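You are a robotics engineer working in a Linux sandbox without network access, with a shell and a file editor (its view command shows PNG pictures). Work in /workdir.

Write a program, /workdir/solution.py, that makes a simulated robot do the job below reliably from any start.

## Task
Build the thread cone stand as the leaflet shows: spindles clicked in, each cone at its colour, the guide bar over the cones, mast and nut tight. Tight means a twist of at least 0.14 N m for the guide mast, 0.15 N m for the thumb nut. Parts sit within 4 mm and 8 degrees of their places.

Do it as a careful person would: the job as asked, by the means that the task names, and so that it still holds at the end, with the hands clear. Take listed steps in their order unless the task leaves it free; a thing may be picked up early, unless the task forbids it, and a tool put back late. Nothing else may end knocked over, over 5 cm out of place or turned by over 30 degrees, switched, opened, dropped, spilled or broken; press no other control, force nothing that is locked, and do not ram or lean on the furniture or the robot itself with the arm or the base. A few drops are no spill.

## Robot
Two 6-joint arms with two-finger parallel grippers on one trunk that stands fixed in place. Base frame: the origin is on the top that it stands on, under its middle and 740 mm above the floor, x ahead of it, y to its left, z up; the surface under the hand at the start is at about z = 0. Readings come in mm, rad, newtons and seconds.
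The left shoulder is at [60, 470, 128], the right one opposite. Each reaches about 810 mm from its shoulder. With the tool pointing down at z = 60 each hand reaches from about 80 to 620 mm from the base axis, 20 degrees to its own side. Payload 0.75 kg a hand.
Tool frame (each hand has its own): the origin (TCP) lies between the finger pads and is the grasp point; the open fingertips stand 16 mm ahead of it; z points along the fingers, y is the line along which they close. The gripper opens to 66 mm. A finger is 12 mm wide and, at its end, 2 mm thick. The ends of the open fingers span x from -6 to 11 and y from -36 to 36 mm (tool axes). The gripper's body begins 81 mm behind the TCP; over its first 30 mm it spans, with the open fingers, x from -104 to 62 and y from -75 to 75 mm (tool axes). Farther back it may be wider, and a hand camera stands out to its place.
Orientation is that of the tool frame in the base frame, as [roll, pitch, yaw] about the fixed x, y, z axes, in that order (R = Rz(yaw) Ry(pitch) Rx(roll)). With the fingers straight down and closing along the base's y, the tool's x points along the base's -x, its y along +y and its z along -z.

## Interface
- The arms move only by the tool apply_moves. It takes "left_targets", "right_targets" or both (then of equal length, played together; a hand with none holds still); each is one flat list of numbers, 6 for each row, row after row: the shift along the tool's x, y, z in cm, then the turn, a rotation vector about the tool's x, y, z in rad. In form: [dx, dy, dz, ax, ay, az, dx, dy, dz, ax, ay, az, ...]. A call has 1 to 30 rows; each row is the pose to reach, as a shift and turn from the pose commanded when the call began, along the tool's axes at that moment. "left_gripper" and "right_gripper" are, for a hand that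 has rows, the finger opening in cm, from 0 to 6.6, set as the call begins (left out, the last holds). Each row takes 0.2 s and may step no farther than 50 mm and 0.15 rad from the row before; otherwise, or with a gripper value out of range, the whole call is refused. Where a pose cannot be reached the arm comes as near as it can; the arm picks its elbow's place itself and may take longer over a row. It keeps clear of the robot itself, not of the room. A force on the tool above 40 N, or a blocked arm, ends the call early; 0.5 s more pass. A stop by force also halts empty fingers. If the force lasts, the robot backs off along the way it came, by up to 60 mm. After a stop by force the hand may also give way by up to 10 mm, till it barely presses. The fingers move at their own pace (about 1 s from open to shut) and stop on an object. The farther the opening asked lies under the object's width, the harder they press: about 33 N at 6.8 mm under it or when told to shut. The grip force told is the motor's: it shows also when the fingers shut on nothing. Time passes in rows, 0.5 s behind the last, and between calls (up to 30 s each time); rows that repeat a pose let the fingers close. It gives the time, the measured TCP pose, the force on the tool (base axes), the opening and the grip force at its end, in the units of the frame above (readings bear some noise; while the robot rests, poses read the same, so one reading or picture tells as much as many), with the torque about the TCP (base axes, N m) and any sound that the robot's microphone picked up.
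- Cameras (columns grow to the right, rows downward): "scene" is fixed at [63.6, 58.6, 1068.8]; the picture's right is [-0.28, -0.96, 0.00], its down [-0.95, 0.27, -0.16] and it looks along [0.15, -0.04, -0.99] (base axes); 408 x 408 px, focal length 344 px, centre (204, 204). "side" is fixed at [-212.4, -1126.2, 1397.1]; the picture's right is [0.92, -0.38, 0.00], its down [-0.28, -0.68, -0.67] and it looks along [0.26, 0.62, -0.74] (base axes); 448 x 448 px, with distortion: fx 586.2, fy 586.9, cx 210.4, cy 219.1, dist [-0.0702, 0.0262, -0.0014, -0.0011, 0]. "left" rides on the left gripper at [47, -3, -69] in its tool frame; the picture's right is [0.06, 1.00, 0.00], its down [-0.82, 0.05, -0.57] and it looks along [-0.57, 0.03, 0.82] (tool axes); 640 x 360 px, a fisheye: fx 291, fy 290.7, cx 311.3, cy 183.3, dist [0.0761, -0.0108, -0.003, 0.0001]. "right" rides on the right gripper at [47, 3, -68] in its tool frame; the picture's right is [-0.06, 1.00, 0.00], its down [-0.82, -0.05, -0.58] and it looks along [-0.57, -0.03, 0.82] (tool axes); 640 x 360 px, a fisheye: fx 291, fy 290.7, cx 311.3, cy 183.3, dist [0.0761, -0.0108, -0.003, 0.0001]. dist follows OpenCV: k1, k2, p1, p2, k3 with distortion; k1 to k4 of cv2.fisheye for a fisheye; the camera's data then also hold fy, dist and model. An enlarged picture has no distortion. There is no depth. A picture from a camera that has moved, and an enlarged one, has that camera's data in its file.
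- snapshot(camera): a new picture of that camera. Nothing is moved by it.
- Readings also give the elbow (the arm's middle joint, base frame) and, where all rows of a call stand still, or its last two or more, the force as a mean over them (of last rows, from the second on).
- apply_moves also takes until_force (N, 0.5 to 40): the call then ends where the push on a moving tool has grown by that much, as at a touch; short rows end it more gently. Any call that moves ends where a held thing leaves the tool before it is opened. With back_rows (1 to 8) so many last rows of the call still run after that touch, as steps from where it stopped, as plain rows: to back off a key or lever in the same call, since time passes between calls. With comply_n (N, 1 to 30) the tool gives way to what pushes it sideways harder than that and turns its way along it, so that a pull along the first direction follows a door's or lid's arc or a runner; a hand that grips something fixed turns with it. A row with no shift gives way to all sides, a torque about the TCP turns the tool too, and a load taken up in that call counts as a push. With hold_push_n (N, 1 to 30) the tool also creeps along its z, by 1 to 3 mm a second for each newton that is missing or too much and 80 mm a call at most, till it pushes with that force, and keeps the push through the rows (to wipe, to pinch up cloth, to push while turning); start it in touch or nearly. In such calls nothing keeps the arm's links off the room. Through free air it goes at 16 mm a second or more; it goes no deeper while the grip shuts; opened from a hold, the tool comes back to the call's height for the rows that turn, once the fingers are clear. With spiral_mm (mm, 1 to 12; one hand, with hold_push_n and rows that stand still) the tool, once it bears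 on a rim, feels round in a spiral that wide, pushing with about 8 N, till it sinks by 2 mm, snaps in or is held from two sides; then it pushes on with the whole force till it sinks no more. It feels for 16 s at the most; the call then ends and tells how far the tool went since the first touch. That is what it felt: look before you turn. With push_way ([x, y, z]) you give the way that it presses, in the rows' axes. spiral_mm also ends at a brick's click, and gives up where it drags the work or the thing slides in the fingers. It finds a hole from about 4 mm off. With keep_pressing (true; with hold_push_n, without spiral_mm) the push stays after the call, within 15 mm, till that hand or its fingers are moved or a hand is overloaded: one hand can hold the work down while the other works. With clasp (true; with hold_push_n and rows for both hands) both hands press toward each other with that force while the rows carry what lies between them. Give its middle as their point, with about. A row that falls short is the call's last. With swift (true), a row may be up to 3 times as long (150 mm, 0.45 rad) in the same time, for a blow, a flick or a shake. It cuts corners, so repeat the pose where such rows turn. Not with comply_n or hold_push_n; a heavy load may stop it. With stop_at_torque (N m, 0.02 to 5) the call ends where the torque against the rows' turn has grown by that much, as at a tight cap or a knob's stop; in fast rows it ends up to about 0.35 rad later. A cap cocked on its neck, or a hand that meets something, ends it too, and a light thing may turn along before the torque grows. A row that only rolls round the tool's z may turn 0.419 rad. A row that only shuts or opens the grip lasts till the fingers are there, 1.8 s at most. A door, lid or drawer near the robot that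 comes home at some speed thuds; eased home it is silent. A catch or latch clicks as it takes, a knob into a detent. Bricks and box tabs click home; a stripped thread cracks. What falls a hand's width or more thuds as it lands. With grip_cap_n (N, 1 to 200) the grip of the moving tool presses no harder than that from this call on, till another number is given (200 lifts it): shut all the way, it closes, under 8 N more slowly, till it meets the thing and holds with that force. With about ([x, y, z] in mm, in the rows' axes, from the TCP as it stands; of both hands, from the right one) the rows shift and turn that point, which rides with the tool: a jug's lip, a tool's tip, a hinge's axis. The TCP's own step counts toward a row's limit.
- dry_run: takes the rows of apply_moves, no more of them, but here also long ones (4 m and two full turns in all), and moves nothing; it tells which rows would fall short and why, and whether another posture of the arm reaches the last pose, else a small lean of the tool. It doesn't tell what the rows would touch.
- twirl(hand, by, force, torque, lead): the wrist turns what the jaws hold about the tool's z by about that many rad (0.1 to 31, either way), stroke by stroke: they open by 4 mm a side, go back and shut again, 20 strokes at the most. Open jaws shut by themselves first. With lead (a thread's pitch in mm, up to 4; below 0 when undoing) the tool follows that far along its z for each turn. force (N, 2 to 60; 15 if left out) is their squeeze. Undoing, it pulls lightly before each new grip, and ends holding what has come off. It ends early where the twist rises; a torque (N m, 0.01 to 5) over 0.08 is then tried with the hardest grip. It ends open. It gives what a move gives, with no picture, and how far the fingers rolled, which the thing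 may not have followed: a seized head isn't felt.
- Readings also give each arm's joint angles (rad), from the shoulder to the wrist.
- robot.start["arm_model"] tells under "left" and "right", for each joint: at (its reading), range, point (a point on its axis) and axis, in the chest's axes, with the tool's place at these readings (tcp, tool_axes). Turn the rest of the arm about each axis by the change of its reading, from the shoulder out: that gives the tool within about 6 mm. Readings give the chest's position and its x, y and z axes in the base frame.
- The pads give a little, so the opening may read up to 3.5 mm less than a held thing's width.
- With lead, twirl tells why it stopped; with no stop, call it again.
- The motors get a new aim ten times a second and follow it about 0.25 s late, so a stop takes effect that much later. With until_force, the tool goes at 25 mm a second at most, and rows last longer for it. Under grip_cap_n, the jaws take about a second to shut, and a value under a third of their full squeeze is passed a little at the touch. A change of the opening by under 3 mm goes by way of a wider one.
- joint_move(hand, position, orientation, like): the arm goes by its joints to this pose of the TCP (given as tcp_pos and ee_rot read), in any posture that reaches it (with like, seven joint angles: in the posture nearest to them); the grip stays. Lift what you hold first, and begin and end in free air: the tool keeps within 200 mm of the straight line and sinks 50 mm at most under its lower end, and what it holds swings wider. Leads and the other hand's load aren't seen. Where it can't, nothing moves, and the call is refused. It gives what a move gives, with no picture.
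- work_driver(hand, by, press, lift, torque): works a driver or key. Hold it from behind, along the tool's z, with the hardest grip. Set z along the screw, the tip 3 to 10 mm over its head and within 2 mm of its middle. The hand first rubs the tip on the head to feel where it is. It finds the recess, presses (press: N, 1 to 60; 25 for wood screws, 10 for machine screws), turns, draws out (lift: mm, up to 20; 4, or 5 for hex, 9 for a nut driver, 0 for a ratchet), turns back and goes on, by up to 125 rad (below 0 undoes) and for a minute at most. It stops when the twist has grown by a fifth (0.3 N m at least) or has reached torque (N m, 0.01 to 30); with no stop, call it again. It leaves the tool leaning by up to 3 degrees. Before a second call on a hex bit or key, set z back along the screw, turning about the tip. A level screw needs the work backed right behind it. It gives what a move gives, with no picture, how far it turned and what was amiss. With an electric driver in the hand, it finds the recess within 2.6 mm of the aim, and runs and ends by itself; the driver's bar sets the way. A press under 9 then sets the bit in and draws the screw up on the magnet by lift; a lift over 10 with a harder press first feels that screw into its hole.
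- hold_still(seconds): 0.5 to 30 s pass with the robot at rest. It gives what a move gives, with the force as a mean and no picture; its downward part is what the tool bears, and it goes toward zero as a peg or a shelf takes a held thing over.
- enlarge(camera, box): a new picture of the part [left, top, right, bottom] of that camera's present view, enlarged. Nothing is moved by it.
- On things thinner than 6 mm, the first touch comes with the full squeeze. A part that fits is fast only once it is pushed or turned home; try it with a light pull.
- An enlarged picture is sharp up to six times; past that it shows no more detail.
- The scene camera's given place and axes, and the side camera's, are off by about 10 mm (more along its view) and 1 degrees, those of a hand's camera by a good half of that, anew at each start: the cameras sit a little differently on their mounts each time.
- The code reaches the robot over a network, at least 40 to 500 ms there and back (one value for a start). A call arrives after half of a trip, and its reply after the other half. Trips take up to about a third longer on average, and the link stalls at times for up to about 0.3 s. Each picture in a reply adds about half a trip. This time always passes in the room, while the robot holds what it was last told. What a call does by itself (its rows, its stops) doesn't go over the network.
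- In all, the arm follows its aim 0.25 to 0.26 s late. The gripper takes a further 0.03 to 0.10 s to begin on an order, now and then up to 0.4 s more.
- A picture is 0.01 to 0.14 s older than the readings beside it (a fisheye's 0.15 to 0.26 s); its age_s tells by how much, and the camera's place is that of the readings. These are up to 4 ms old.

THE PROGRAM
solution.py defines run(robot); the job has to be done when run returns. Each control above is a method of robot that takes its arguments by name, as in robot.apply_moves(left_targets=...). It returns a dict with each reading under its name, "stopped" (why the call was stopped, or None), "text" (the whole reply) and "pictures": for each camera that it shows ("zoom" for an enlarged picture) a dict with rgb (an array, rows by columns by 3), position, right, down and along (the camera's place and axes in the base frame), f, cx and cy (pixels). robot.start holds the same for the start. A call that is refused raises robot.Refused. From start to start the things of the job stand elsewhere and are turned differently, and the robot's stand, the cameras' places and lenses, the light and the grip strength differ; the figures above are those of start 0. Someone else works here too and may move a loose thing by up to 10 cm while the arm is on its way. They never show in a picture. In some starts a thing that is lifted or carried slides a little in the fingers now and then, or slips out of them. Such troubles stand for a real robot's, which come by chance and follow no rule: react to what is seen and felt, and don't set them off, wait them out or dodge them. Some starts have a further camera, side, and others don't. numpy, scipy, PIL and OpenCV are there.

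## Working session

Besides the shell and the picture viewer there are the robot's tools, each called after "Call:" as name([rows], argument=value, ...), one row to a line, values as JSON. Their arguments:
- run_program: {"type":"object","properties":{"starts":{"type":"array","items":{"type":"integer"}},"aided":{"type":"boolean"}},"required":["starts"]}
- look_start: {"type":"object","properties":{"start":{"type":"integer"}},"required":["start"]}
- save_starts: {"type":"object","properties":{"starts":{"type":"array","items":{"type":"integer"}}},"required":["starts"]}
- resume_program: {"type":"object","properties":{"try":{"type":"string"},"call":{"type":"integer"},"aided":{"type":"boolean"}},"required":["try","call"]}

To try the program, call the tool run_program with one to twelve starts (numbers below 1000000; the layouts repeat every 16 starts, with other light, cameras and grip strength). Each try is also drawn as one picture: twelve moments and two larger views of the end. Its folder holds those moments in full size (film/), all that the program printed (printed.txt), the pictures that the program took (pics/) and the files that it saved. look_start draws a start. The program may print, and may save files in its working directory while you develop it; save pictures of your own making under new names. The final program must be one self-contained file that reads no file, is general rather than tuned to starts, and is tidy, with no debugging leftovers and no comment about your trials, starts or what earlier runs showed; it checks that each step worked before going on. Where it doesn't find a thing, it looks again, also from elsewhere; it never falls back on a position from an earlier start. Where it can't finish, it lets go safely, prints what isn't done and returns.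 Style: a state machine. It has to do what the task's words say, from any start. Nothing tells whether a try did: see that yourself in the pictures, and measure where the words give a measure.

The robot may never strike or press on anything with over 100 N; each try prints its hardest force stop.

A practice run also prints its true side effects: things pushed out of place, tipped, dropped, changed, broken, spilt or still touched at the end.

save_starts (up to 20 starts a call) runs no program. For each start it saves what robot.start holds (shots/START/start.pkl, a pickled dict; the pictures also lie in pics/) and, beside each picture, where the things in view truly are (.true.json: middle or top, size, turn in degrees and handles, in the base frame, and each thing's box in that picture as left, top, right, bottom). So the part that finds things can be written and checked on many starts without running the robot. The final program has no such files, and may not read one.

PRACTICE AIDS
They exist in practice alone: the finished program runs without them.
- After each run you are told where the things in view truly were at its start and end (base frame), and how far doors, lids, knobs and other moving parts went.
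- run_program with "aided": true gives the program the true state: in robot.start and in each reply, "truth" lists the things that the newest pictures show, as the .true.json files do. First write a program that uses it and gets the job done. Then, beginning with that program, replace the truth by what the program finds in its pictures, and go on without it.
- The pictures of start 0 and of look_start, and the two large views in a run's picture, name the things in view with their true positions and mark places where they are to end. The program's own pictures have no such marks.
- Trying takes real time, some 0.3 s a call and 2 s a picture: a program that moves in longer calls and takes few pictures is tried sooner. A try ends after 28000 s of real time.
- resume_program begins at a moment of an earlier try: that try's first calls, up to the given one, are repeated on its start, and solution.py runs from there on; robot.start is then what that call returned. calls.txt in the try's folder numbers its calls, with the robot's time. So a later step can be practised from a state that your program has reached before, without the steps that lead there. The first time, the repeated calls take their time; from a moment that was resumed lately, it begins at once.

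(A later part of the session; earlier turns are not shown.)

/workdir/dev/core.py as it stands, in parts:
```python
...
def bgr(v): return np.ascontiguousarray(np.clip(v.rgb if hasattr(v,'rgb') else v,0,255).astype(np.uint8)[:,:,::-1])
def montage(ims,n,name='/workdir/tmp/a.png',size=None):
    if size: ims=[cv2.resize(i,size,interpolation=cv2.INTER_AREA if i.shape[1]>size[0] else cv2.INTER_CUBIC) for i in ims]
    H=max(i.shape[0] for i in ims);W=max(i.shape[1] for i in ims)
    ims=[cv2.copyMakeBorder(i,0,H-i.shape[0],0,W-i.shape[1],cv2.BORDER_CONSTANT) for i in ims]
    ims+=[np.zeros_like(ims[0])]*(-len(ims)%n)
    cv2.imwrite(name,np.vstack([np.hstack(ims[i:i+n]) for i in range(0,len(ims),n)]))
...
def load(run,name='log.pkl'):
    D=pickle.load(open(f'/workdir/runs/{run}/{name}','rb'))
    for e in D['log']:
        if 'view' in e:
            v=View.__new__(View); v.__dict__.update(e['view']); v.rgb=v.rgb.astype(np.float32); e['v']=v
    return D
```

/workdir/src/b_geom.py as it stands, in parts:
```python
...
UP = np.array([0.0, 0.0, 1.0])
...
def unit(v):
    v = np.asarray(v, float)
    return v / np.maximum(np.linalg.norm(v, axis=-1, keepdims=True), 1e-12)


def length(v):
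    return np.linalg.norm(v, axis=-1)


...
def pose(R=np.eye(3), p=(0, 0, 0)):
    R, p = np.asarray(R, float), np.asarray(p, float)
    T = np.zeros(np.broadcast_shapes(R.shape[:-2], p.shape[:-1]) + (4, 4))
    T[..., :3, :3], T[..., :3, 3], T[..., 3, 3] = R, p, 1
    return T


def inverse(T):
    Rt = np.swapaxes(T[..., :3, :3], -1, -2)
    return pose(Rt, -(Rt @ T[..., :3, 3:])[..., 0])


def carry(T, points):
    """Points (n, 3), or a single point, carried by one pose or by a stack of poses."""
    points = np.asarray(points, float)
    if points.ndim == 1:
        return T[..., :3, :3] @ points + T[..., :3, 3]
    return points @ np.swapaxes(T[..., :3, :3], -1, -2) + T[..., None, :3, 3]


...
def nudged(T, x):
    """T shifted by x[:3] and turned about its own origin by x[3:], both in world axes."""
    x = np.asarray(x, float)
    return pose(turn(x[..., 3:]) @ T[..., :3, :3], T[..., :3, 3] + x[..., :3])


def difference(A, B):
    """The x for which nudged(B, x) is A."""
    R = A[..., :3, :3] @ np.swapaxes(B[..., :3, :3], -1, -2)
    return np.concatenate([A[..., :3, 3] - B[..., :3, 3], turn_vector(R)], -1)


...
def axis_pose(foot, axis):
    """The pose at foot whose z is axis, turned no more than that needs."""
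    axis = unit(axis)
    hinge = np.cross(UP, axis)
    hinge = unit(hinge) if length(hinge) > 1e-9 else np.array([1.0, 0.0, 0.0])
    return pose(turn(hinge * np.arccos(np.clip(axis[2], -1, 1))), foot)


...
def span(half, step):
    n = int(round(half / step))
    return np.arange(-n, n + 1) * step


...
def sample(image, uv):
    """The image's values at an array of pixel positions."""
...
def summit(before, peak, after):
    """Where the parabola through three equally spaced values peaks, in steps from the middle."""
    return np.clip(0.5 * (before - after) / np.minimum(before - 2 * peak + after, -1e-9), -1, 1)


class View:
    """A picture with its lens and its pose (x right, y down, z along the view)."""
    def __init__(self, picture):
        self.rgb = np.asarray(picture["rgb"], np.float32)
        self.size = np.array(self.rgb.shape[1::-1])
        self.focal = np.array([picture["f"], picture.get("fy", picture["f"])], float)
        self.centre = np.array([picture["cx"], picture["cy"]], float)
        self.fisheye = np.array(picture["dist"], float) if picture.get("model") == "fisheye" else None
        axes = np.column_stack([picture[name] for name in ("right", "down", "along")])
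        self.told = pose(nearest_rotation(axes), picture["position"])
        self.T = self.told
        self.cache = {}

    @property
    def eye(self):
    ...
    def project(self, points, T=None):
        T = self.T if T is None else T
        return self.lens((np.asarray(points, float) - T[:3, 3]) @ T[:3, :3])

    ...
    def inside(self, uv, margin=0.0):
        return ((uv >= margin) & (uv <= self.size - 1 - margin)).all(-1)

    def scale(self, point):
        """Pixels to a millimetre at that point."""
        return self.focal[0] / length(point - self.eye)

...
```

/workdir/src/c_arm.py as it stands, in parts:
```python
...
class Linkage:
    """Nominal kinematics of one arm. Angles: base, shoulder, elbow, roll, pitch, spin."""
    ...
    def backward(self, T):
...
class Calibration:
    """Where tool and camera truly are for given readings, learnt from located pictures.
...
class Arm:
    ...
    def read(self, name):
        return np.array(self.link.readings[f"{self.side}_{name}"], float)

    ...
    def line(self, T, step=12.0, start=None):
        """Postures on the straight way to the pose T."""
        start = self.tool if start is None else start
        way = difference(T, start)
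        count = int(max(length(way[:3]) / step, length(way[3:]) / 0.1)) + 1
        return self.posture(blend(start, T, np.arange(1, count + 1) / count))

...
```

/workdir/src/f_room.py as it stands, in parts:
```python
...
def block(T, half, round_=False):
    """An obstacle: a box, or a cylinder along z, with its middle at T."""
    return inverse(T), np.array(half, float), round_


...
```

Call:
run_program(starts=[4], aided=true)

```text
start 4: the program ran to its end; ended at 121 s after 129 calls; force stops 0; side effects: none; picture: runs/012_start4/film.png
truly, at the start (base frame, mm): cone adapter middle [491.0, 309.0, 26.0], turned -25.0 degrees; cone adapter middle [343.0, 454.0, 26.0], turned 137.0 degrees; cone adapter middle [340.0, 389.0, 26.0], turned 25.0 degrees; cone adapter middle [115.0, 344.0, 17.0], turned -176.0 degrees; overlocker cone middle [123.0, -311.0, 41.0], turned -87.0 degrees; overlocker cone middle [365.0, -244.0, 50.0], turned -22.0 degrees; overlocker cone middle [282.0, -202.0, 50.0], turned 35.0 degrees; overlocker cone middle [350.0, -165.0, 50.0], turned -90.0 degrees; thread guide bar middle [455.0, 50.0, 24.0], turned -90.0 degrees; steel spindle middle [260.0, 412.0, 53.0], turned -90.0 degrees; steel spindle middle [260.0, 367.0, 53.0], turned -90.0 degrees; steel spindle middle [260.0, 322.0, 53.0], turned -90.0 degrees; steel spindle middle [260.0, 277.0, 53.0], turned -90.0 degrees; guide mast middle [440.0, 250.0, 93.0], turned -90.0 degrees; thumb nut middle [475.0, -138.0, 17.0], turned -176.0 degrees; cone stand base middle [320.0, 60.0, 23.0], turned -90.0 degrees
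truly, at the end (base frame, mm): cone adapter middle [491.0, 309.0, 26.0], turned -25.0 degrees; cone adapter middle [343.0, 454.0, 26.0], turned 137.0 degrees; cone adapter middle [340.0, 389.0, 26.0], turned 25.0 degrees; cone adapter middle [115.0, 344.0, 17.0], turned -176.0 degrees; overlocker cone middle [123.0, -311.0, 41.0], turned -87.0 degrees; overlocker cone middle [365.0, -244.0, 50.0], turned -22.0 degrees; overlocker cone middle [282.0, -202.0, 50.0], turned 35.0 degrees; overlocker cone middle [350.0, -165.0, 50.0], turned -90.0 degrees; thread guide bar middle [455.0, 50.0, 24.0], turned -90.0 degrees; steel spindle middle [260.0, 412.0, 53.0], turned -90.0 degrees; steel spindle middle [260.0, 367.0, 53.0], turned -90.0 degrees; steel spindle middle [260.0, 322.0, 53.0], turned -90.0 degrees; steel spindle middle [260.0, 277.0, 53.0], turned -90.0 degrees; guide mast middle [440.0, 250.0, 93.0], turned -90.0 degrees; thumb nut middle [475.0, -138.0, 17.0], turned -176.0 degrees; cone stand base middle [320.0, 60.0, 23.0], turned -90.0 degrees
```

```bash
cd /workdir; python - <<'E'
import pickle,glob,numpy as np
np.set_printoptions(linewidth=220,precision=1,suppress=True)
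o=pickle.load(open(sorted(glob.glob('runs/*/o.pkl'))[-1],'rb'))
for tag in ('f','b','rep','sh'):
    q=np.array([e[3] for e in o if e[0]==tag])-o[0][3]; c=np.array([e[1] for e in o if e[0]==tag])-o[0][1]
    print(tag,'cmd',c[[0,-1],0]*1000)
    for j in ((0,2,3,4) if tag!='sh' else range(6)): print('  ',j,q[:,j]*1000)
print('read-exact',np.array([e[2]-e[3] for e in o]).std(0)*1000)
E
```

```text
f cmd [ 0. 20.]
   0 [ 0.   2.1  5.4  5.8  6.   7.   8.1  9.5  9.8 10.3 10.7 11.  12.9 13.2 13.9 15.1 15.3 15.9 16.6 18.9 19.5]
   2 [ 0.   4.3  5.1  6.   7.2  7.1  7.7  7.4  7.8  8.5 11.2 11.8 11.7 12.2 13.1 14.1 14.  14.6 16.5 16.9 17.3]
   3 [ 0.  -0.1  0.3  1.9  2.   2.5  4.8  8.   8.1  8.2 10.4 10.6 13.3 13.5 13.5 16.3 18.3 18.4 18.2 20.8 20.6]
   4 [ 0.   0.3  5.   5.1  5.   5.4 13.3 13.8 13.9 14.  12.5 12.8 20.5 20.4 20.2 19.9 20.5 20.7 20.5 20.9 28. ]
b cmd [19. -5.]
   0 [19.6 19.7 19.8 19.3 18.1 18.1 18.  17.6 16.8 16.6 16.2 16.  12.4 12.2 12.  10.6 10.2  8.9  7.7  7.   6.1  6.1  5.2  4.4  3. ]
   2 [17.1 16.7 16.7 16.1 15.2 16.3 16.4 15.7 15.2 12.9 12.5 12.1 11.1 10.4  9.2  7.6  6.7  4.6  3.2  1.2  0.8 -0.5 -1.7 -2.4 -2.3]
   3 [20.5 19.6 19.4 19.5 19.6 16.4 16.2 16.1 16.2 13.5 13.4 13.3 13.  10.5 10.4  8.1  8.   7.5  4.4  1.1  0.9  0.8 -2.  -2.1 -2.2]
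   4 [28.7 29.  29.1 29.1 28.9 22.9 22.5 22.4 21.4 20.8 20.3 20.  19.8 18.6 18.2 17.2 16.9 16.9 17.  13.9 13.7 13.8 11.4 11.1  9.8]
rep cmd [-5. -5.]
   0 [-5.1 -3.7 -3.4 -4.5 -3.5 -2.6 -2.2 -1.2 -5.6 -3.3 -3.  -6.4]
   2 [-10.9 -11.7  -7.  -10.3 -10.5 -11.7  -9.  -10.7 -13.2  -9.6  -6.8 -15.1]
   3 [ -4.1  -8.7  -6.6  -8.4  -6.1  -7.8 -10.1  -9.8  -4.2  -5.6  -8.   -4.4]
   4 [ 2.6  0.8 -0.6 -0.2  0.3  1.2  0.  -0.2  2.3  2.  -1.8  5.4]
sh cmd [-5. -5.]
   0 [-4.9 -4.7 -3.3 -2.5 -2.4 -2.1]
   1 [10.7 10.  14.4 14.7 20.4 21.5]
   2 [-11.8  -6.2  -5.9  -5.5  -5.6  -5.2]
   3 [-4.2 -4.2 -4.5 -4.6 -4.5 -4.4]
   4 [6.1 3.3 3.3 3.6 3.6 3.8]
   5 [ 0.2  0.3 -0.3 -0.2  0.1 -0.1]
read-exact [0.7 0.7 1.  0.7 0.7 0.6]
```

```bash
cd /workdir
cat > src/g_shapes.py <<'E'


# ---------------------------------------------------------------- shapes, and fitting them to pictures

class Round:
    """A solid of revolution about z. The profile (radius, z) runs from the foot to the top."""

    symmetric = True

    def __init__(self, profile, bores=()):
        self.profile = np.array([(0, profile[0][1]), *profile, (0, profile[-1][1])], float)
        self.bores = bores
        self.radius, self.height = self.profile.max(0)
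        run = unit(np.diff(self.profile, axis=0))
        self.normals = np.c_[run[:, 1], -run[:, 0]]

    def radius_at(self, z):
        return np.interp(z, self.profile[:, 1] + 1e-4 * np.arange(len(self.profile)), self.profile[:, 0])

    def holds(self, points, margin=0.0):
        z = points[..., 2]
        within = np.hypot(points[..., 0], points[..., 1]) < self.radius_at(np.clip(z, 0.01, self.height - 0.01)) + margin
        return within & (z > -margin) & (z < self.height + margin)

    def outline(self, eye):
        """Points of the edges that may show from the eye, their tangents, and whether they lie on the contour."""
        points, tangents, contour = [], [], []

        def facing(k, radial, point):
            return ((eye - point) * (self.normals[k, 0] * radial + self.normals[k, 1] * UP)).sum(-1) > 0

        def ring(radius):
            angles = np.linspace(0, 2 * np.pi, int(np.clip(2.2 * radius, 12, 36)), endpoint=False)
            return np.c_[np.cos(angles), np.sin(angles), 0 * angles]

        for k, (radius, z) in enumerate(self.profile[1:-1]):
            radial = ring(radius)
            circle = radius * radial + z * UP
            below, above = facing(k, radial, circle), facing(k + 1, radial, circle)
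            convex = self.normals[k, 0] * self.normals[k + 1, 1] > self.normals[k, 1] * self.normals[k + 1, 0]
            shown = (below != above) & convex | below & above & (self.normals[k] @ self.normals[k + 1] < 0.8)
            points.append(circle[shown]), tangents.append(np.cross(UP, radial[shown])), contour.append((below != above)[shown])
        for radius, z in self.bores:
            if (eye[2] - z) * (1 if z else -1) > 0.25 * length(eye):
                radial = ring(radius)
                points.append(radius * radial + z * UP), tangents.append(np.cross(UP, radial)), contour.append(radial[:, 0] > 2)
        for (r0, z0), (r1, z1), (outward, upward) in zip(self.profile, self.profile[1:], self.normals):
            cosine = (outward * r0 + upward * (z0 - eye[2])) / max(outward * np.hypot(eye[0], eye[1]), 1e-9)
            if z1 - z0 > 2.5 and abs(cosine) < 0.97:
                count = int(np.clip((z1 - z0) / 3.5, 2, 16))
                share = (np.arange(count)[:, None] + 0.5) / count
                for angle in np.arctan2(eye[1], eye[0]) + np.arccos(cosine) * np.array([-1, 1]):
                    radial = np.array([np.cos(angle), np.sin(angle), 0])
                    a, b = r0 * radial + z0 * UP, r1 * radial + z1 * UP
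                    points.append(a + (b - a) * share), tangents.append(unit(b - a) + 0 * share), contour.append(share[:, 0] > 0)
        points, tangents, contour = (np.concatenate(column) for column in (points, tangents, contour))
        shown = ~self.hides(eye, points, -0.25)
        return points[shown], tangents[shown], contour[shown]

    def hides(self, eye, points, margin=0.0):
        """Whether the solid stands between the eye and the points."""
        sight = unit(eye - points)
        beyond = np.maximum(((np.array([0, 0, self.height / 2]) - points) * sight).sum(-1) - self.height / 2 - self.radius, 0)
        steps = beyond[:, None] + np.linspace(0.7, self.height + 2 * self.radius, 70)
        return self.holds(points[:, None] + sight[:, None] * steps[..., None], margin).any(1)

    def blocks(self, T):
        """Cylinders that cover the solid."""
        count = int(np.clip(self.height / 11, 2, 6)) if self.radius > 4 else 1
        levels = self.cuts if hasattr(self, "cuts") else np.linspace(0, self.height, count + 1)
        radii = [self.radius_at(np.linspace(a + 0.1, b - 0.1, 12)).max() for a, b in zip(levels, levels[1:])]
        return [block(T @ pose(p=(0, 0, (a + b) / 2)), (r, r, (b - a) / 2), True) for a, b, r in zip(levels, levels[1:], radii)]

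    def balls(self):
        """Small balls on the surface, for keeping the part clear of others while it is carried."""
        levels = np.linspace(3, self.height - 3, int(self.height / max(7, 0.6 * self.radius)) + 2)
        if self.radius < 4:
            return np.array([(0, 0, z, self.radius) for z in levels])
        return np.array([((r - 3) * np.cos(a), (r - 3) * np.sin(a), z, 3) for z, r in zip(levels, self.radius_at(levels))
                         for a in np.linspace(0, 2 * np.pi, int(4 + r / 2.5), endpoint=False)])


def fingers_hide(tool, opening, eye, points, margin=1.2):
    """Whether a finger stands between the eye and the points (all in the world)."""
    eye, points = carry(inverse(tool), eye), carry(inverse(tool), points)
    z = np.linspace(15.4 + margin, -60, 52)
    share = (z - eye[2]) / np.maximum(points[:, 2:] - eye[2], 1e-6)
    x, y = (eye[k] + (points[:, k:k + 1] - eye[k]) * share for k in (0, 1))
    depth = np.maximum(15.4 - z, 0)
    return ((share > 0) & (share < 1) & (x > -1.3 - 0.365 * depth - margin) & (x < 8.7 + 0.2 * depth + margin)
            & (np.abs(y) > opening / 2 + 0.1 * depth - margin) & (np.abs(y) < opening / 2 + 1.4 + 0.45 * depth + margin)).any(1)


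def edge_field(view, blur):
    """How clearly and in what direction (doubled angle) the picture has an edge near each pixel."""
    if "edges" not in view.cache:
        image = cv2.GaussianBlur(np.log(view.rgb + 25), (0, 0), 1.1)
        gx, gy = cv2.Sobel(image, -1, 1, 0, ksize=3) / 8, cv2.Sobel(image, -1, 0, 1, ksize=3) / 8
        field = np.dstack([(gx * gx - gy * gy).mean(-1), 2 * (gx * gy).mean(-1)])
        strength = length(field)
        nearby = cv2.dilate(strength, np.ones((5, 5), np.uint8))
        view.cache["edges"] = (field / (nearby + 0.008 ** 2)[..., None]).astype(np.float32)
    blur = round(float(blur), 1)
    if blur not in view.cache:
        view.cache[blur] = cv2.GaussianBlur(view.cache["edges"], (0, 0), blur) * np.float32(np.hypot(blur, 0.9) / 0.9)
    return view.cache[blur]


class Sighting:
    """The edges of a shape at about the pose T as one view would show them."""

    def __init__(self, shape, T, view):
        self.view = view
        self.points, self.tangents, self.contour = shape.outline(carry(inverse(T), view.eye))
        world = carry(T, self.points)
        shown = view.inside(view.project(world), 3) & ~view.hidden(world)
        self.points, self.tangents, self.contour = self.points[shown], self.tangents[shown], self.contour[shown]
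        self.weights = np.where(self.contour, 1.0, 0.6)
        self.scale = view.scale(carry(T, [0, 0, shape.height / 2]))
        self.along = unit(view.project(carry(T, self.points + 0.1 * self.tangents)) - view.project(carry(T, self.points)))
        self.normals = self.along @ np.array([[0.0, -1.0], [1.0, 0.0]])

    def likeness(self, poses, blur):
        """The weighted count of edges that show, for each of many poses."""
        uv = self.view.project(carry(poses, self.points))
        field = sample(edge_field(self.view, np.clip(blur * self.scale, 0.8, 9)), uv)
        nx, ny = self.normals.T
        return (np.minimum(field[..., 0] * (nx * nx - ny * ny) + field[..., 1] * 2 * nx * ny, 1) * self.view.inside(uv)) @ self.weights

    def measure(self, T, reach):
        """The pixel of the likeliest edge for each point, and how clear that edge is (0 to 1)."""
        uv = self.view.project(carry(T, self.points))
        reach = np.clip(reach * self.scale, 1.5, 25)
        offsets, rows = span(reach + 3, 0.5), np.arange(len(uv))
        strips = uv[:, None, None] + self.normals[:, None, None] * offsets[:, None, None] + self.along[:, None, None] * span(2, 1)[:, None]
        profiles = sample(self.view.rgb, strips).mean(2)
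        slopes = 2 * length(gaussian_filter1d(profiles, 2.0, axis=1, order=1)) / (length(profiles) + 43)
        clear = slopes / (slopes + 0.012)
        peaks = (slopes > np.roll(slopes, 1, 1)) & (slopes >= np.roll(slopes, -1, 1)) & (np.abs(offsets) <= reach)
        merit = clear * peaks * np.exp(-0.7 * (offsets / reach) ** 2)
        j = merit[:, 1:-1].argmax(1) + 1
        shift = offsets[j] + 0.5 * summit(*(slopes[rows, j + k] for k in (-1, 0, 1)))
        return uv + self.normals * shift[:, None], np.clip(2.2 * clear[rows, j] - 0.35, 0, 1) * peaks[rows, j]


def freedom(T, pivot, shifts=(), turns=()):
    """Columns of likely nudges of T: the given shifts, and the given turns about the pivot."""
    return np.array([np.r_[shift, 0, 0, 0] for shift in shifts] + [np.r_[np.cross(w, T[:3, 3] - pivot), w] for w in turns]).T


def polish(shape, T, prior, spread, views, reaches):
    """Fits the outline from the pose T. Gives the pose, the share of edges that agree, and what doubt remains."""
    u = np.linalg.lstsq(spread, difference(T, prior), rcond=None)[0]
    for reach in reaches:
        T = nudged(prior, spread @ u)
        sightings = [sighting for sighting in (Sighting(shape, T, view) for view in views) if len(sighting.points) > 5]
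        if not sightings:
            return prior, 0.0, spread
        poses = nudged(prior, (u + 1e-3 * np.r_[np.zeros((1, len(u))), np.eye(len(u))]) @ spread.T)
        columns = []
        for sighting in sightings:
            pixels, clear = sighting.measure(T, reach)
            misfit = ((sighting.view.project(carry(poses, sighting.points)) - pixels) * sighting.normals).sum(-1)
            columns.append((misfit.T / max(0.3 * reach * sighting.scale, 0.5), clear * sighting.weights, sighting.weights))
        misfit, clear, weights = (np.concatenate(column) for column in zip(*columns))
        r, J = misfit[:, 0], (misfit[:, 1:] - misfit[:, :1]) / 1e-3
        change, trust = np.zeros(len(u)), clear
        for _ in range(8):
            H = 0.3 * (J.T * trust) @ J + np.eye(len(u))
            change = -np.linalg.solve(H, 0.3 * (J.T * trust) @ r + u)
            trust = clear / (1 + ((r + J @ change) / 2) ** 2) ** 2
        u = u + change
    return nudged(prior, spread @ u), trust.sum() / max(weights.sum(), 25), spread @ np.linalg.cholesky(np.linalg.inv(H))


def fit_shape(shape, prior, spread, views, draws=1500):
    """The pose of a shape near the prior, within the freedom given by the columns of spread."""
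    sightings = [sighting for sighting in (Sighting(shape, prior, view) for view in views) if len(sighting.points) > 5]
    if not sightings:
        return prior, 0.0, spread
    dice = np.random.default_rng(0)
    ends = np.array([[0, 0, 0], [shape.radius, 0, 0], [0, 0, shape.height]], float)
    wander = length(carry(nudged(prior, spread.T), ends) - carry(prior, ends)).max()
    pool, width = np.zeros((1, spread.shape[1])), 1.2
    for blur in (0.3 * wander, 0.15 * wander, 0.07 * wander):
        u = np.r_[pool, pool[dice.integers(len(pool), size=draws)] + width * dice.standard_normal((draws, spread.shape[1]))]
        poses = nudged(prior, u @ spread.T)
        merit = sum(sighting.likeness(poses, blur) for sighting in sightings) - 0.3 * (u ** 2).sum(1)
        pool, width = u[np.argsort(-merit)[:25]], width * 0.35
    starts = []
    for T in nudged(prior, pool @ spread.T):
        if all(length(carry(T, ends) - carry(other, ends)).max() > 1.5 for other in starts):
            starts.append(T)
    fits = [polish(shape, T, prior, spread, views, (1.6, 0.9, 0.5, 0.3)) for T in starts[:3]]
    return max(fits, key=lambda fit: fit[1])


MAST = Round([(12.5, 0), (12.5, 28), (6, 32), (6, 128), (12, 128), (12, 150), (3, 150), (3, 165.5), (2, 167)], [(5, 0)])
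MAST.cuts = (0, 32, 128, 150, 167)
SPINDLE = Round([(2, 0), (3, 1.2), (3, 78.8), (2, 80)])
ADAPTER = Round([(17, 0), (17, 8), (13, 8), (10, 34)], [(3.5, 34)])
CONE = Round([(17.5, 0), (17.5, 5), (20, 5), (23.5, 10), (17.7, 69), (14, 73), (9, 73), (8, 82)], [(14, 0), (4.3, 82)])
NUT = Round([(13.8, 0), (13.8, 13), (12, 16)])
E
python - <<'E'
s=open('/workdir/src/b_geom.py').read()
s=s.replace("""        self.cache = {}
""","""        self.cache = {}
        self.hand = None
""").replace("""    def scale(self, point):""","""    def hidden(self, points):
        \"\"\"Whether the fingers of the camera's own hand cover the points.\"\"\"
        return fingers_hide(*self.hand, self.eye, points) if self.hand else np.zeros(len(points), bool)

    def scale(self, point):""")
open('/workdir/src/b_geom.py','w').write(s)
s=open('/workdir/dev/core.py').read()
s=s.replace("e['v']=v","e['v']=v; v.hand=v.__dict__.get('hand')")
s+='''
def overlay(v,shape,T,gain=1.2):
    im=cv2.convertScaleAbs(bgr(v),alpha=gain); s=Sighting(shape,T,v)
    if len(s.points)==0: return im
    uv=v.project(carry(T,s.points)); px,cl=s.measure(T,.4)
    for u,a,c,p in zip(uv,s.along,cl,px):
        ok=c>.3 and length(u-p)<max(1,.2*s.scale)
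        cv2.line(im,tuple(((u-3*a)*16).astype(int)),tuple(((u+3*a)*16).astype(int)),(0,255,0) if ok else (0,0,255),1,cv2.LINE_AA,4)
    return im
'''
open('/workdir/dev/core.py','w').write(s)
E
cat > dev/t3.py <<'E'
from core import *
import time
D=load('010_start5'); V={e['tag']:e['v'] for e in D['log']}; rng=np.random.default_rng(1); ims=[]
for tag,sh,foot in (('adapter75z',ADAPTER,(325,208,9)),('adapter20z',ADAPTER,(325,208,9)),('nut25z',NUT,(430,-225,9)),('cone70z',CONE,(247,-411,9)),('cone15z',CONE,(247,-411,9)),('mastfoot25z',MAST,(440,150,9)),('masttop60z',MAST,(440,150,9)),('rack40z',SPINDLE,(260,222,13))):
    R=[];t=time.time()
    for k in range(5):
        P=pose(p=np.array(foot)+np.r_[rng.normal(0,3,2),0]); L=freedom(P,P[:3,3],np.diag([3,3,1.]),np.eye(3)[:2]*.01)
        T,s,_=fit_shape(sh,P,L,[V[tag]]); R.append(np.r_[T[:3,3]-foot,np.degrees(T[:2,2]),s])
    print(tag,np.median(R,0),np.ptp(R,axis=0),round((time.time()-t)/5,2)); ims.append(overlay(V[tag],sh,T))
montage(ims,4,size=(480,480))
E
cd dev; python t3.py
```

```text
adapter75z [ 0.26 -0.11 -0.05 -0.13  0.04  0.77] [0.   0.   0.   0.   0.   0.01] 0.13
adapter20z [ 0.03 -0.73  0.3   0.18  0.21  0.92] [0.01 0.01 0.   0.01 0.01 0.  ] 0.09
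nut25z [ 0.77 -0.12 -0.02 -0.12 -0.03  0.71] [0.33 0.18 0.16 0.12 0.03 0.03] 0.07
cone70z [ 0.51  0.15 -0.42 -0.06 -0.09  0.5 ] [0.   0.01 0.01 0.   0.   0.  ] 0.13
cone15z [ 0.28 -1.29 -0.29 -0.08  0.35  0.48] [0.01 0.05 0.   0.01 0.06 0.  ] 0.11
mastfoot25z [ 0.47 -1.    0.23 -0.19  0.44  0.81] [0.03 0.06 0.02 0.02 0.01 0.  ] 0.1
masttop60z [ 0.53 -0.24 -0.75 -0.01  0.1   0.61] [0.47 0.37 0.12 0.15 0.12 0.02] 0.12
rack40z [-0.61  3.44 -0.17 -0.38 -0.28  0.59] [0.24 0.64 0.36 0.11 0.08 0.02] 0.08
```

View /workdir/tmp/a.png

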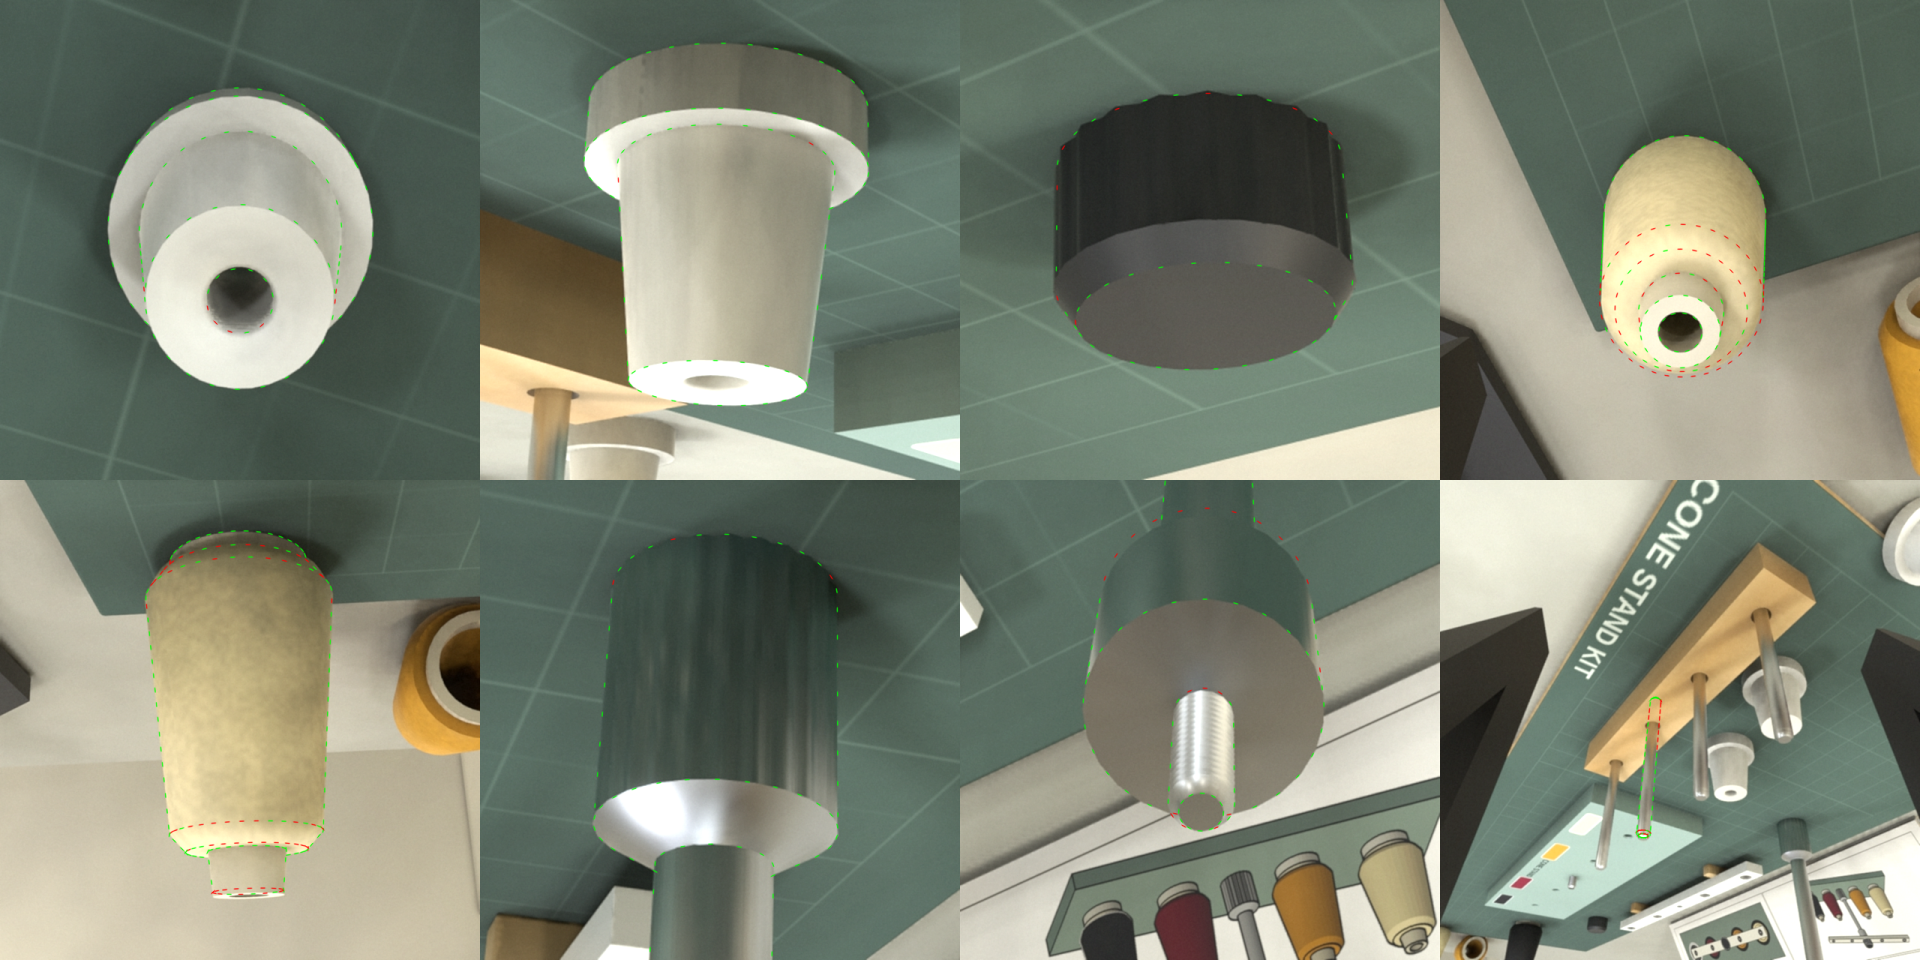

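```bash
cd /workdir/dev; python - <<'E'
s=open('/workdir/src/g_shapes.py').read()
s=s.replace("def __init__(self, profile, bores=()):","def __init__(self, profile, bores=(), cuts=(), crease=0.85):").replace("        self.bores = bores\n","        self.bores, self.crease = bores, crease\n")
s=s.replace("        run = unit(np.diff(self.profile","        self.cuts = (0, *cuts, self.height)\n        run = unit(np.diff(self.profile")
s=s.replace("self.normals[k + 1] < 0.8)","self.normals[k + 1] < self.crease)")
s=s.replace("""        count = int(np.clip(self.height / 11, 2, 6)) if self.radius > 4 else 1
        levels = self.cuts if hasattr(self, "cuts") else np.linspace(0, self.height, count + 1)
""","        levels = self.cuts\n")
s=s[:s.index("MAST = Round")]+'''MAST = Round([(12.5, 0), (12.5, 28), (6, 32), (6, 130), (12, 130), (12, 150), (3, 150), (3, 165.5), (2, 167)], [(5, 0)], (32, 130, 150))
SPINDLE = Round([(2, 0), (3, 1.2), (3, 78.8), (2, 80)])
ADAPTER = Round([(17, 0), (17, 8), (13, 8), (10, 34)], [(3.5, 34)], (8, 21))
CONE = Round([(17.5, 0), (17.5, 5), (20, 5), (23.5, 10), (17.7, 69), (14, 73), (9, 73), (8, 82)], [(14, 0), (4.3, 82)], (30, 50, 73), 0.3)
NUT = Round([(13.8, 0), (13.8, 13), (12, 16)])
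'''
open('/workdir/src/g_shapes.py','w').write(s)
E
cat > t4.py <<'E'
from core import *
D=load('010_start5'); V={e['tag']:e['v'] for e in D['log']}
def refine(make,p0,groups):
    p=np.array(p0,float); Ts=[g[0] for g in groups]
    for reach in (1.5,1,.6,.4,.3):
        sh=make(p); M=[]
        for i,(P,tags) in enumerate(groups):
            for t in tags:
                s=Sighting(sh,Ts[i],V[t]); px,cl=s.measure(Ts[i],reach); M.append((i,V[t],s,px,cl))
        # move points with the profile by interpolation along its arc
        def arc(sh,pts):
            rz=np.c_[np.hypot(pts[:,0],pts[:,1]),pts[:,2]]; S=np.linspace(0,len(sh.profile)-1,(len(sh.profile)-1)*60+1)
            return S,length(rz[:,None]-curve(sh,S)[None]).argmin(1),rz
        def curve(sh,S): return np.r_[np.c_[[np.interp(S,np.arange(len(sh.profile)),sh.profile[:,k]) for k in (0,1)]].T[:],np.array(sh.bores).reshape(-1,2)][np.r_[np.arange(len(S),len(S)+len(sh.bores)),np.arange(len(S))].astype(int)]
        A=[arc(sh,m[2].points) for m in M]
        def res(x):
            s2=make(x[:len(p)]); o=[]
            for (i,v,s,px,cl),(S,j,rz) in zip(M,A):
                d=(curve(s2,S)-curve(sh,S))[j]; pts=s.points+np.c_[unit(s.points[:,:2])*d[:,:1],d[:,1]]
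                o.append(((v.project(carry(nudged(Ts[i],x[len(p)+6*i:][:6]),pts))-px)*s.normals).sum(1)/s.scale/(.3*reach)*np.sqrt(cl))
            return np.r_[np.concatenate(o),(x[:len(p)]-p0)/1.,x[len(p):]/np.tile([2,2,2,.1,.1,.1],len(Ts))]
        x=least_squares(res,np.r_[p,np.zeros(6*len(Ts))],loss='cauchy',diff_step=None,max_nfev=8).x
        Ts=[nudged(T,x[len(p)+6*i:][:6]) for i,T in enumerate(Ts)]; p=x[:len(p)]
    print(p,[np.r_[T[:3,3],T[:3,2]] for T in Ts]); return make(p),Ts
ly=[t for t in V if t.startswith('lying') and t.endswith('z')]
best=None
for a in np.arange(12)*np.pi/6:
    ax=np.array([np.cos(a),np.sin(a),-.1]); P=axis_pose(np.array([316,-498,20])-41*unit(ax),ax)
    f=fit_shape(CONE,P,freedom(P,np.array([316,-498,20.]),np.eye(3)*2,[UP*.25,np.cross(UP,ax)*.02]),[V[t] for t in ly[:2]],400)
    if best is None or f[1]>best[1]: best=f
mk=lambda p:Round([(p[0],0),(p[1],p[2]),(p[3],p[2]),(23.5,p[4]),(p[5],p[6]),(p[7],p[8]),(p[9],p[8]),(p[10],82)],[(p[11],0),(p[12],82)],crease=.3)
sh,Ts=refine(mk,[17.5,17.5,5,20,10,17.7,69,14,73,9,8,14,4.3],[(best[0],ly),(pose(p=(247.3,-411.3,9)),['cone70z','cone15z'])])
ims=[overlay(V[t],sh,Ts[0]) for t in ly[1:4]]+[overlay(V[t],sh,Ts[1]) for t in ('cone70z',)]
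mk=lambda p:Round([(17,0),(17,p[0]),(p[1],p[0]),(p[2],34)],[(p[3],34)])
refine(mk,[8,13,10,3.5],[(pose(p=(325.2,207.7,9)),['adapter75z','adapter20z'])])
mk=lambda p:Round([(p[0],0),(12.5,p[1]),(6,p[2]),(6,p[3]),(p[4],p[3]),(p[4],p[5]),(3,p[5]),(3,p[6]),(p[7],167)],[(5,0)])
sh,Ts=refine(mk,[12.5,28,32,130,12,150,165.5,2],[(pose(p=(440.3,149.7,9)),['mastfoot25z','masttop60z','masttop10z'])])
montage(ims,4,size=(440,440))
E
python t4.py
```

```text
[17.45 17.43  4.87 20.78 10.15 17.41 67.7  15.41 71.81  8.93  7.95 14.11  4.33] [array([ 317.8 , -454.29,   24.34,   -0.03,   -0.99,   -0.11]), array([ 247.48, -410.74,    9.67,    0.  ,    0.  ,    1.  ])]
[ 8.   12.97  9.88  3.59] [array([325.23, 207.85,   9.41,  -0.  ,  -0.  ,   1.  ])]
[ 12.35  28.22  32.29 129.89  11.86 149.9  165.39   1.97] [array([440.39, 149.16,   9.04,  -0.  ,   0.01,   1.  ])]
```

View /workdir/tmp/a.png

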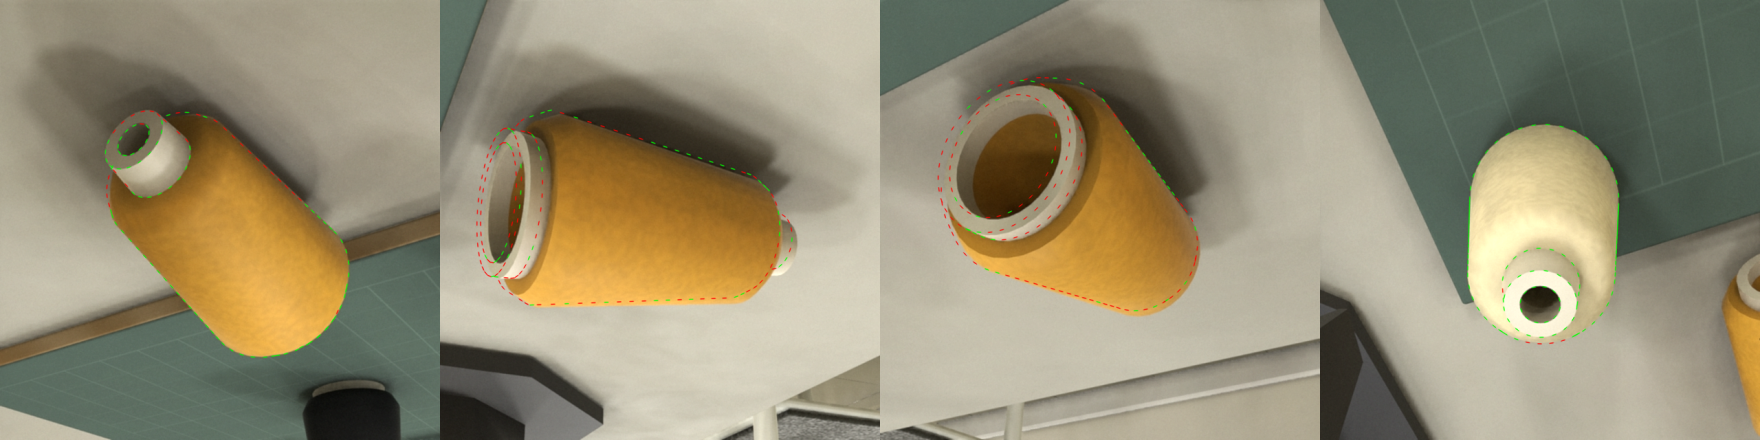

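```bash
cd /workdir/dev; sed -i 's/^CONE = Round.*/CONE = Round([(17.5, 0), (17.5, 5), (21, 5), (23.5, 10), (17.5, 68), (15.2, 72), (9, 72), (8, 82)], [(14, 0), (4.3, 82)],\n             (30, 50, 72), 0.3)/; s/\[(3.5, 34)\]/[(3.6, 34)]/; s/(10, 34)\]/(9.9, 34)]/; s/(12, 130), (12, 150)/(11.9, 130), (11.9, 150)/' ../src/g_shapes.py; cat > v24.py <<'E'
from core import *
D=pickle.load(open(f'/workdir/runs/006_start8/log.pkl','rb')); S=D['start']
for h in ('right','left'):
    lk=Linkage(S['arm_model'][h],np.array(S['chest position'])); cal=Calibration(lk,View(S['pictures'][h]).told); A=[]
    for e in D['log']:
        if e['cam']!=h or e['box']: continue
        r=e['read']; qc=lk.backward(View(e['pic']).told@inverse(cal.told_mount)); qr=np.array(r[h+'_joint angles'])[lk.JOINTS]*lk.sign
        qt=lk.backward(pose(Rotation.from_euler('xyz',r[h+'_ee_rot']).as_matrix(),r[h+'_tcp_pos'])); A.append((qr-qc,qt-qc,qt-qr))
    print(np.std(A,0)*1000,np.mean(A,0)*1000)
print(e['pic']['position'],e['pic']['right'],r['left_tcp_pos'],r['left_ee_rot'])
E
python v24.py
```

```text
[[1.11 1.61 2.28 1.02 1.31 1.48]
 [1.14 1.76 2.67 1.43 2.24 1.45]
 [0.54 0.72 0.84 0.8  1.44 1.06]] [[-0.56  0.29 -0.28  1.22  0.45 -1.41]
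 [-0.43  0.24 -0.4   1.05 -0.04 -0.37]
 [ 0.13 -0.06 -0.11 -0.17 -0.49  1.04]]
[[ 0.99  3.75  7.17  1.08  4.18  1.36]
 [ 0.8   8.09 15.89  1.24  8.91  1.47]
 [ 0.62  6.4  12.85  0.74  6.82  0.89]] [[ 0.48  1.32 -2.12 -0.35  1.42  0.88]
 [ 0.57 -0.48  1.63 -0.18 -0.85  0.7 ]
 [ 0.09 -1.79  3.75  0.17 -2.27 -0.18]]
[245.1   4.4 292.1] [-0.06  1.   -0.01] [292.7, 7.1, 224.6] [-3.135, 0.0, 3.141]
```

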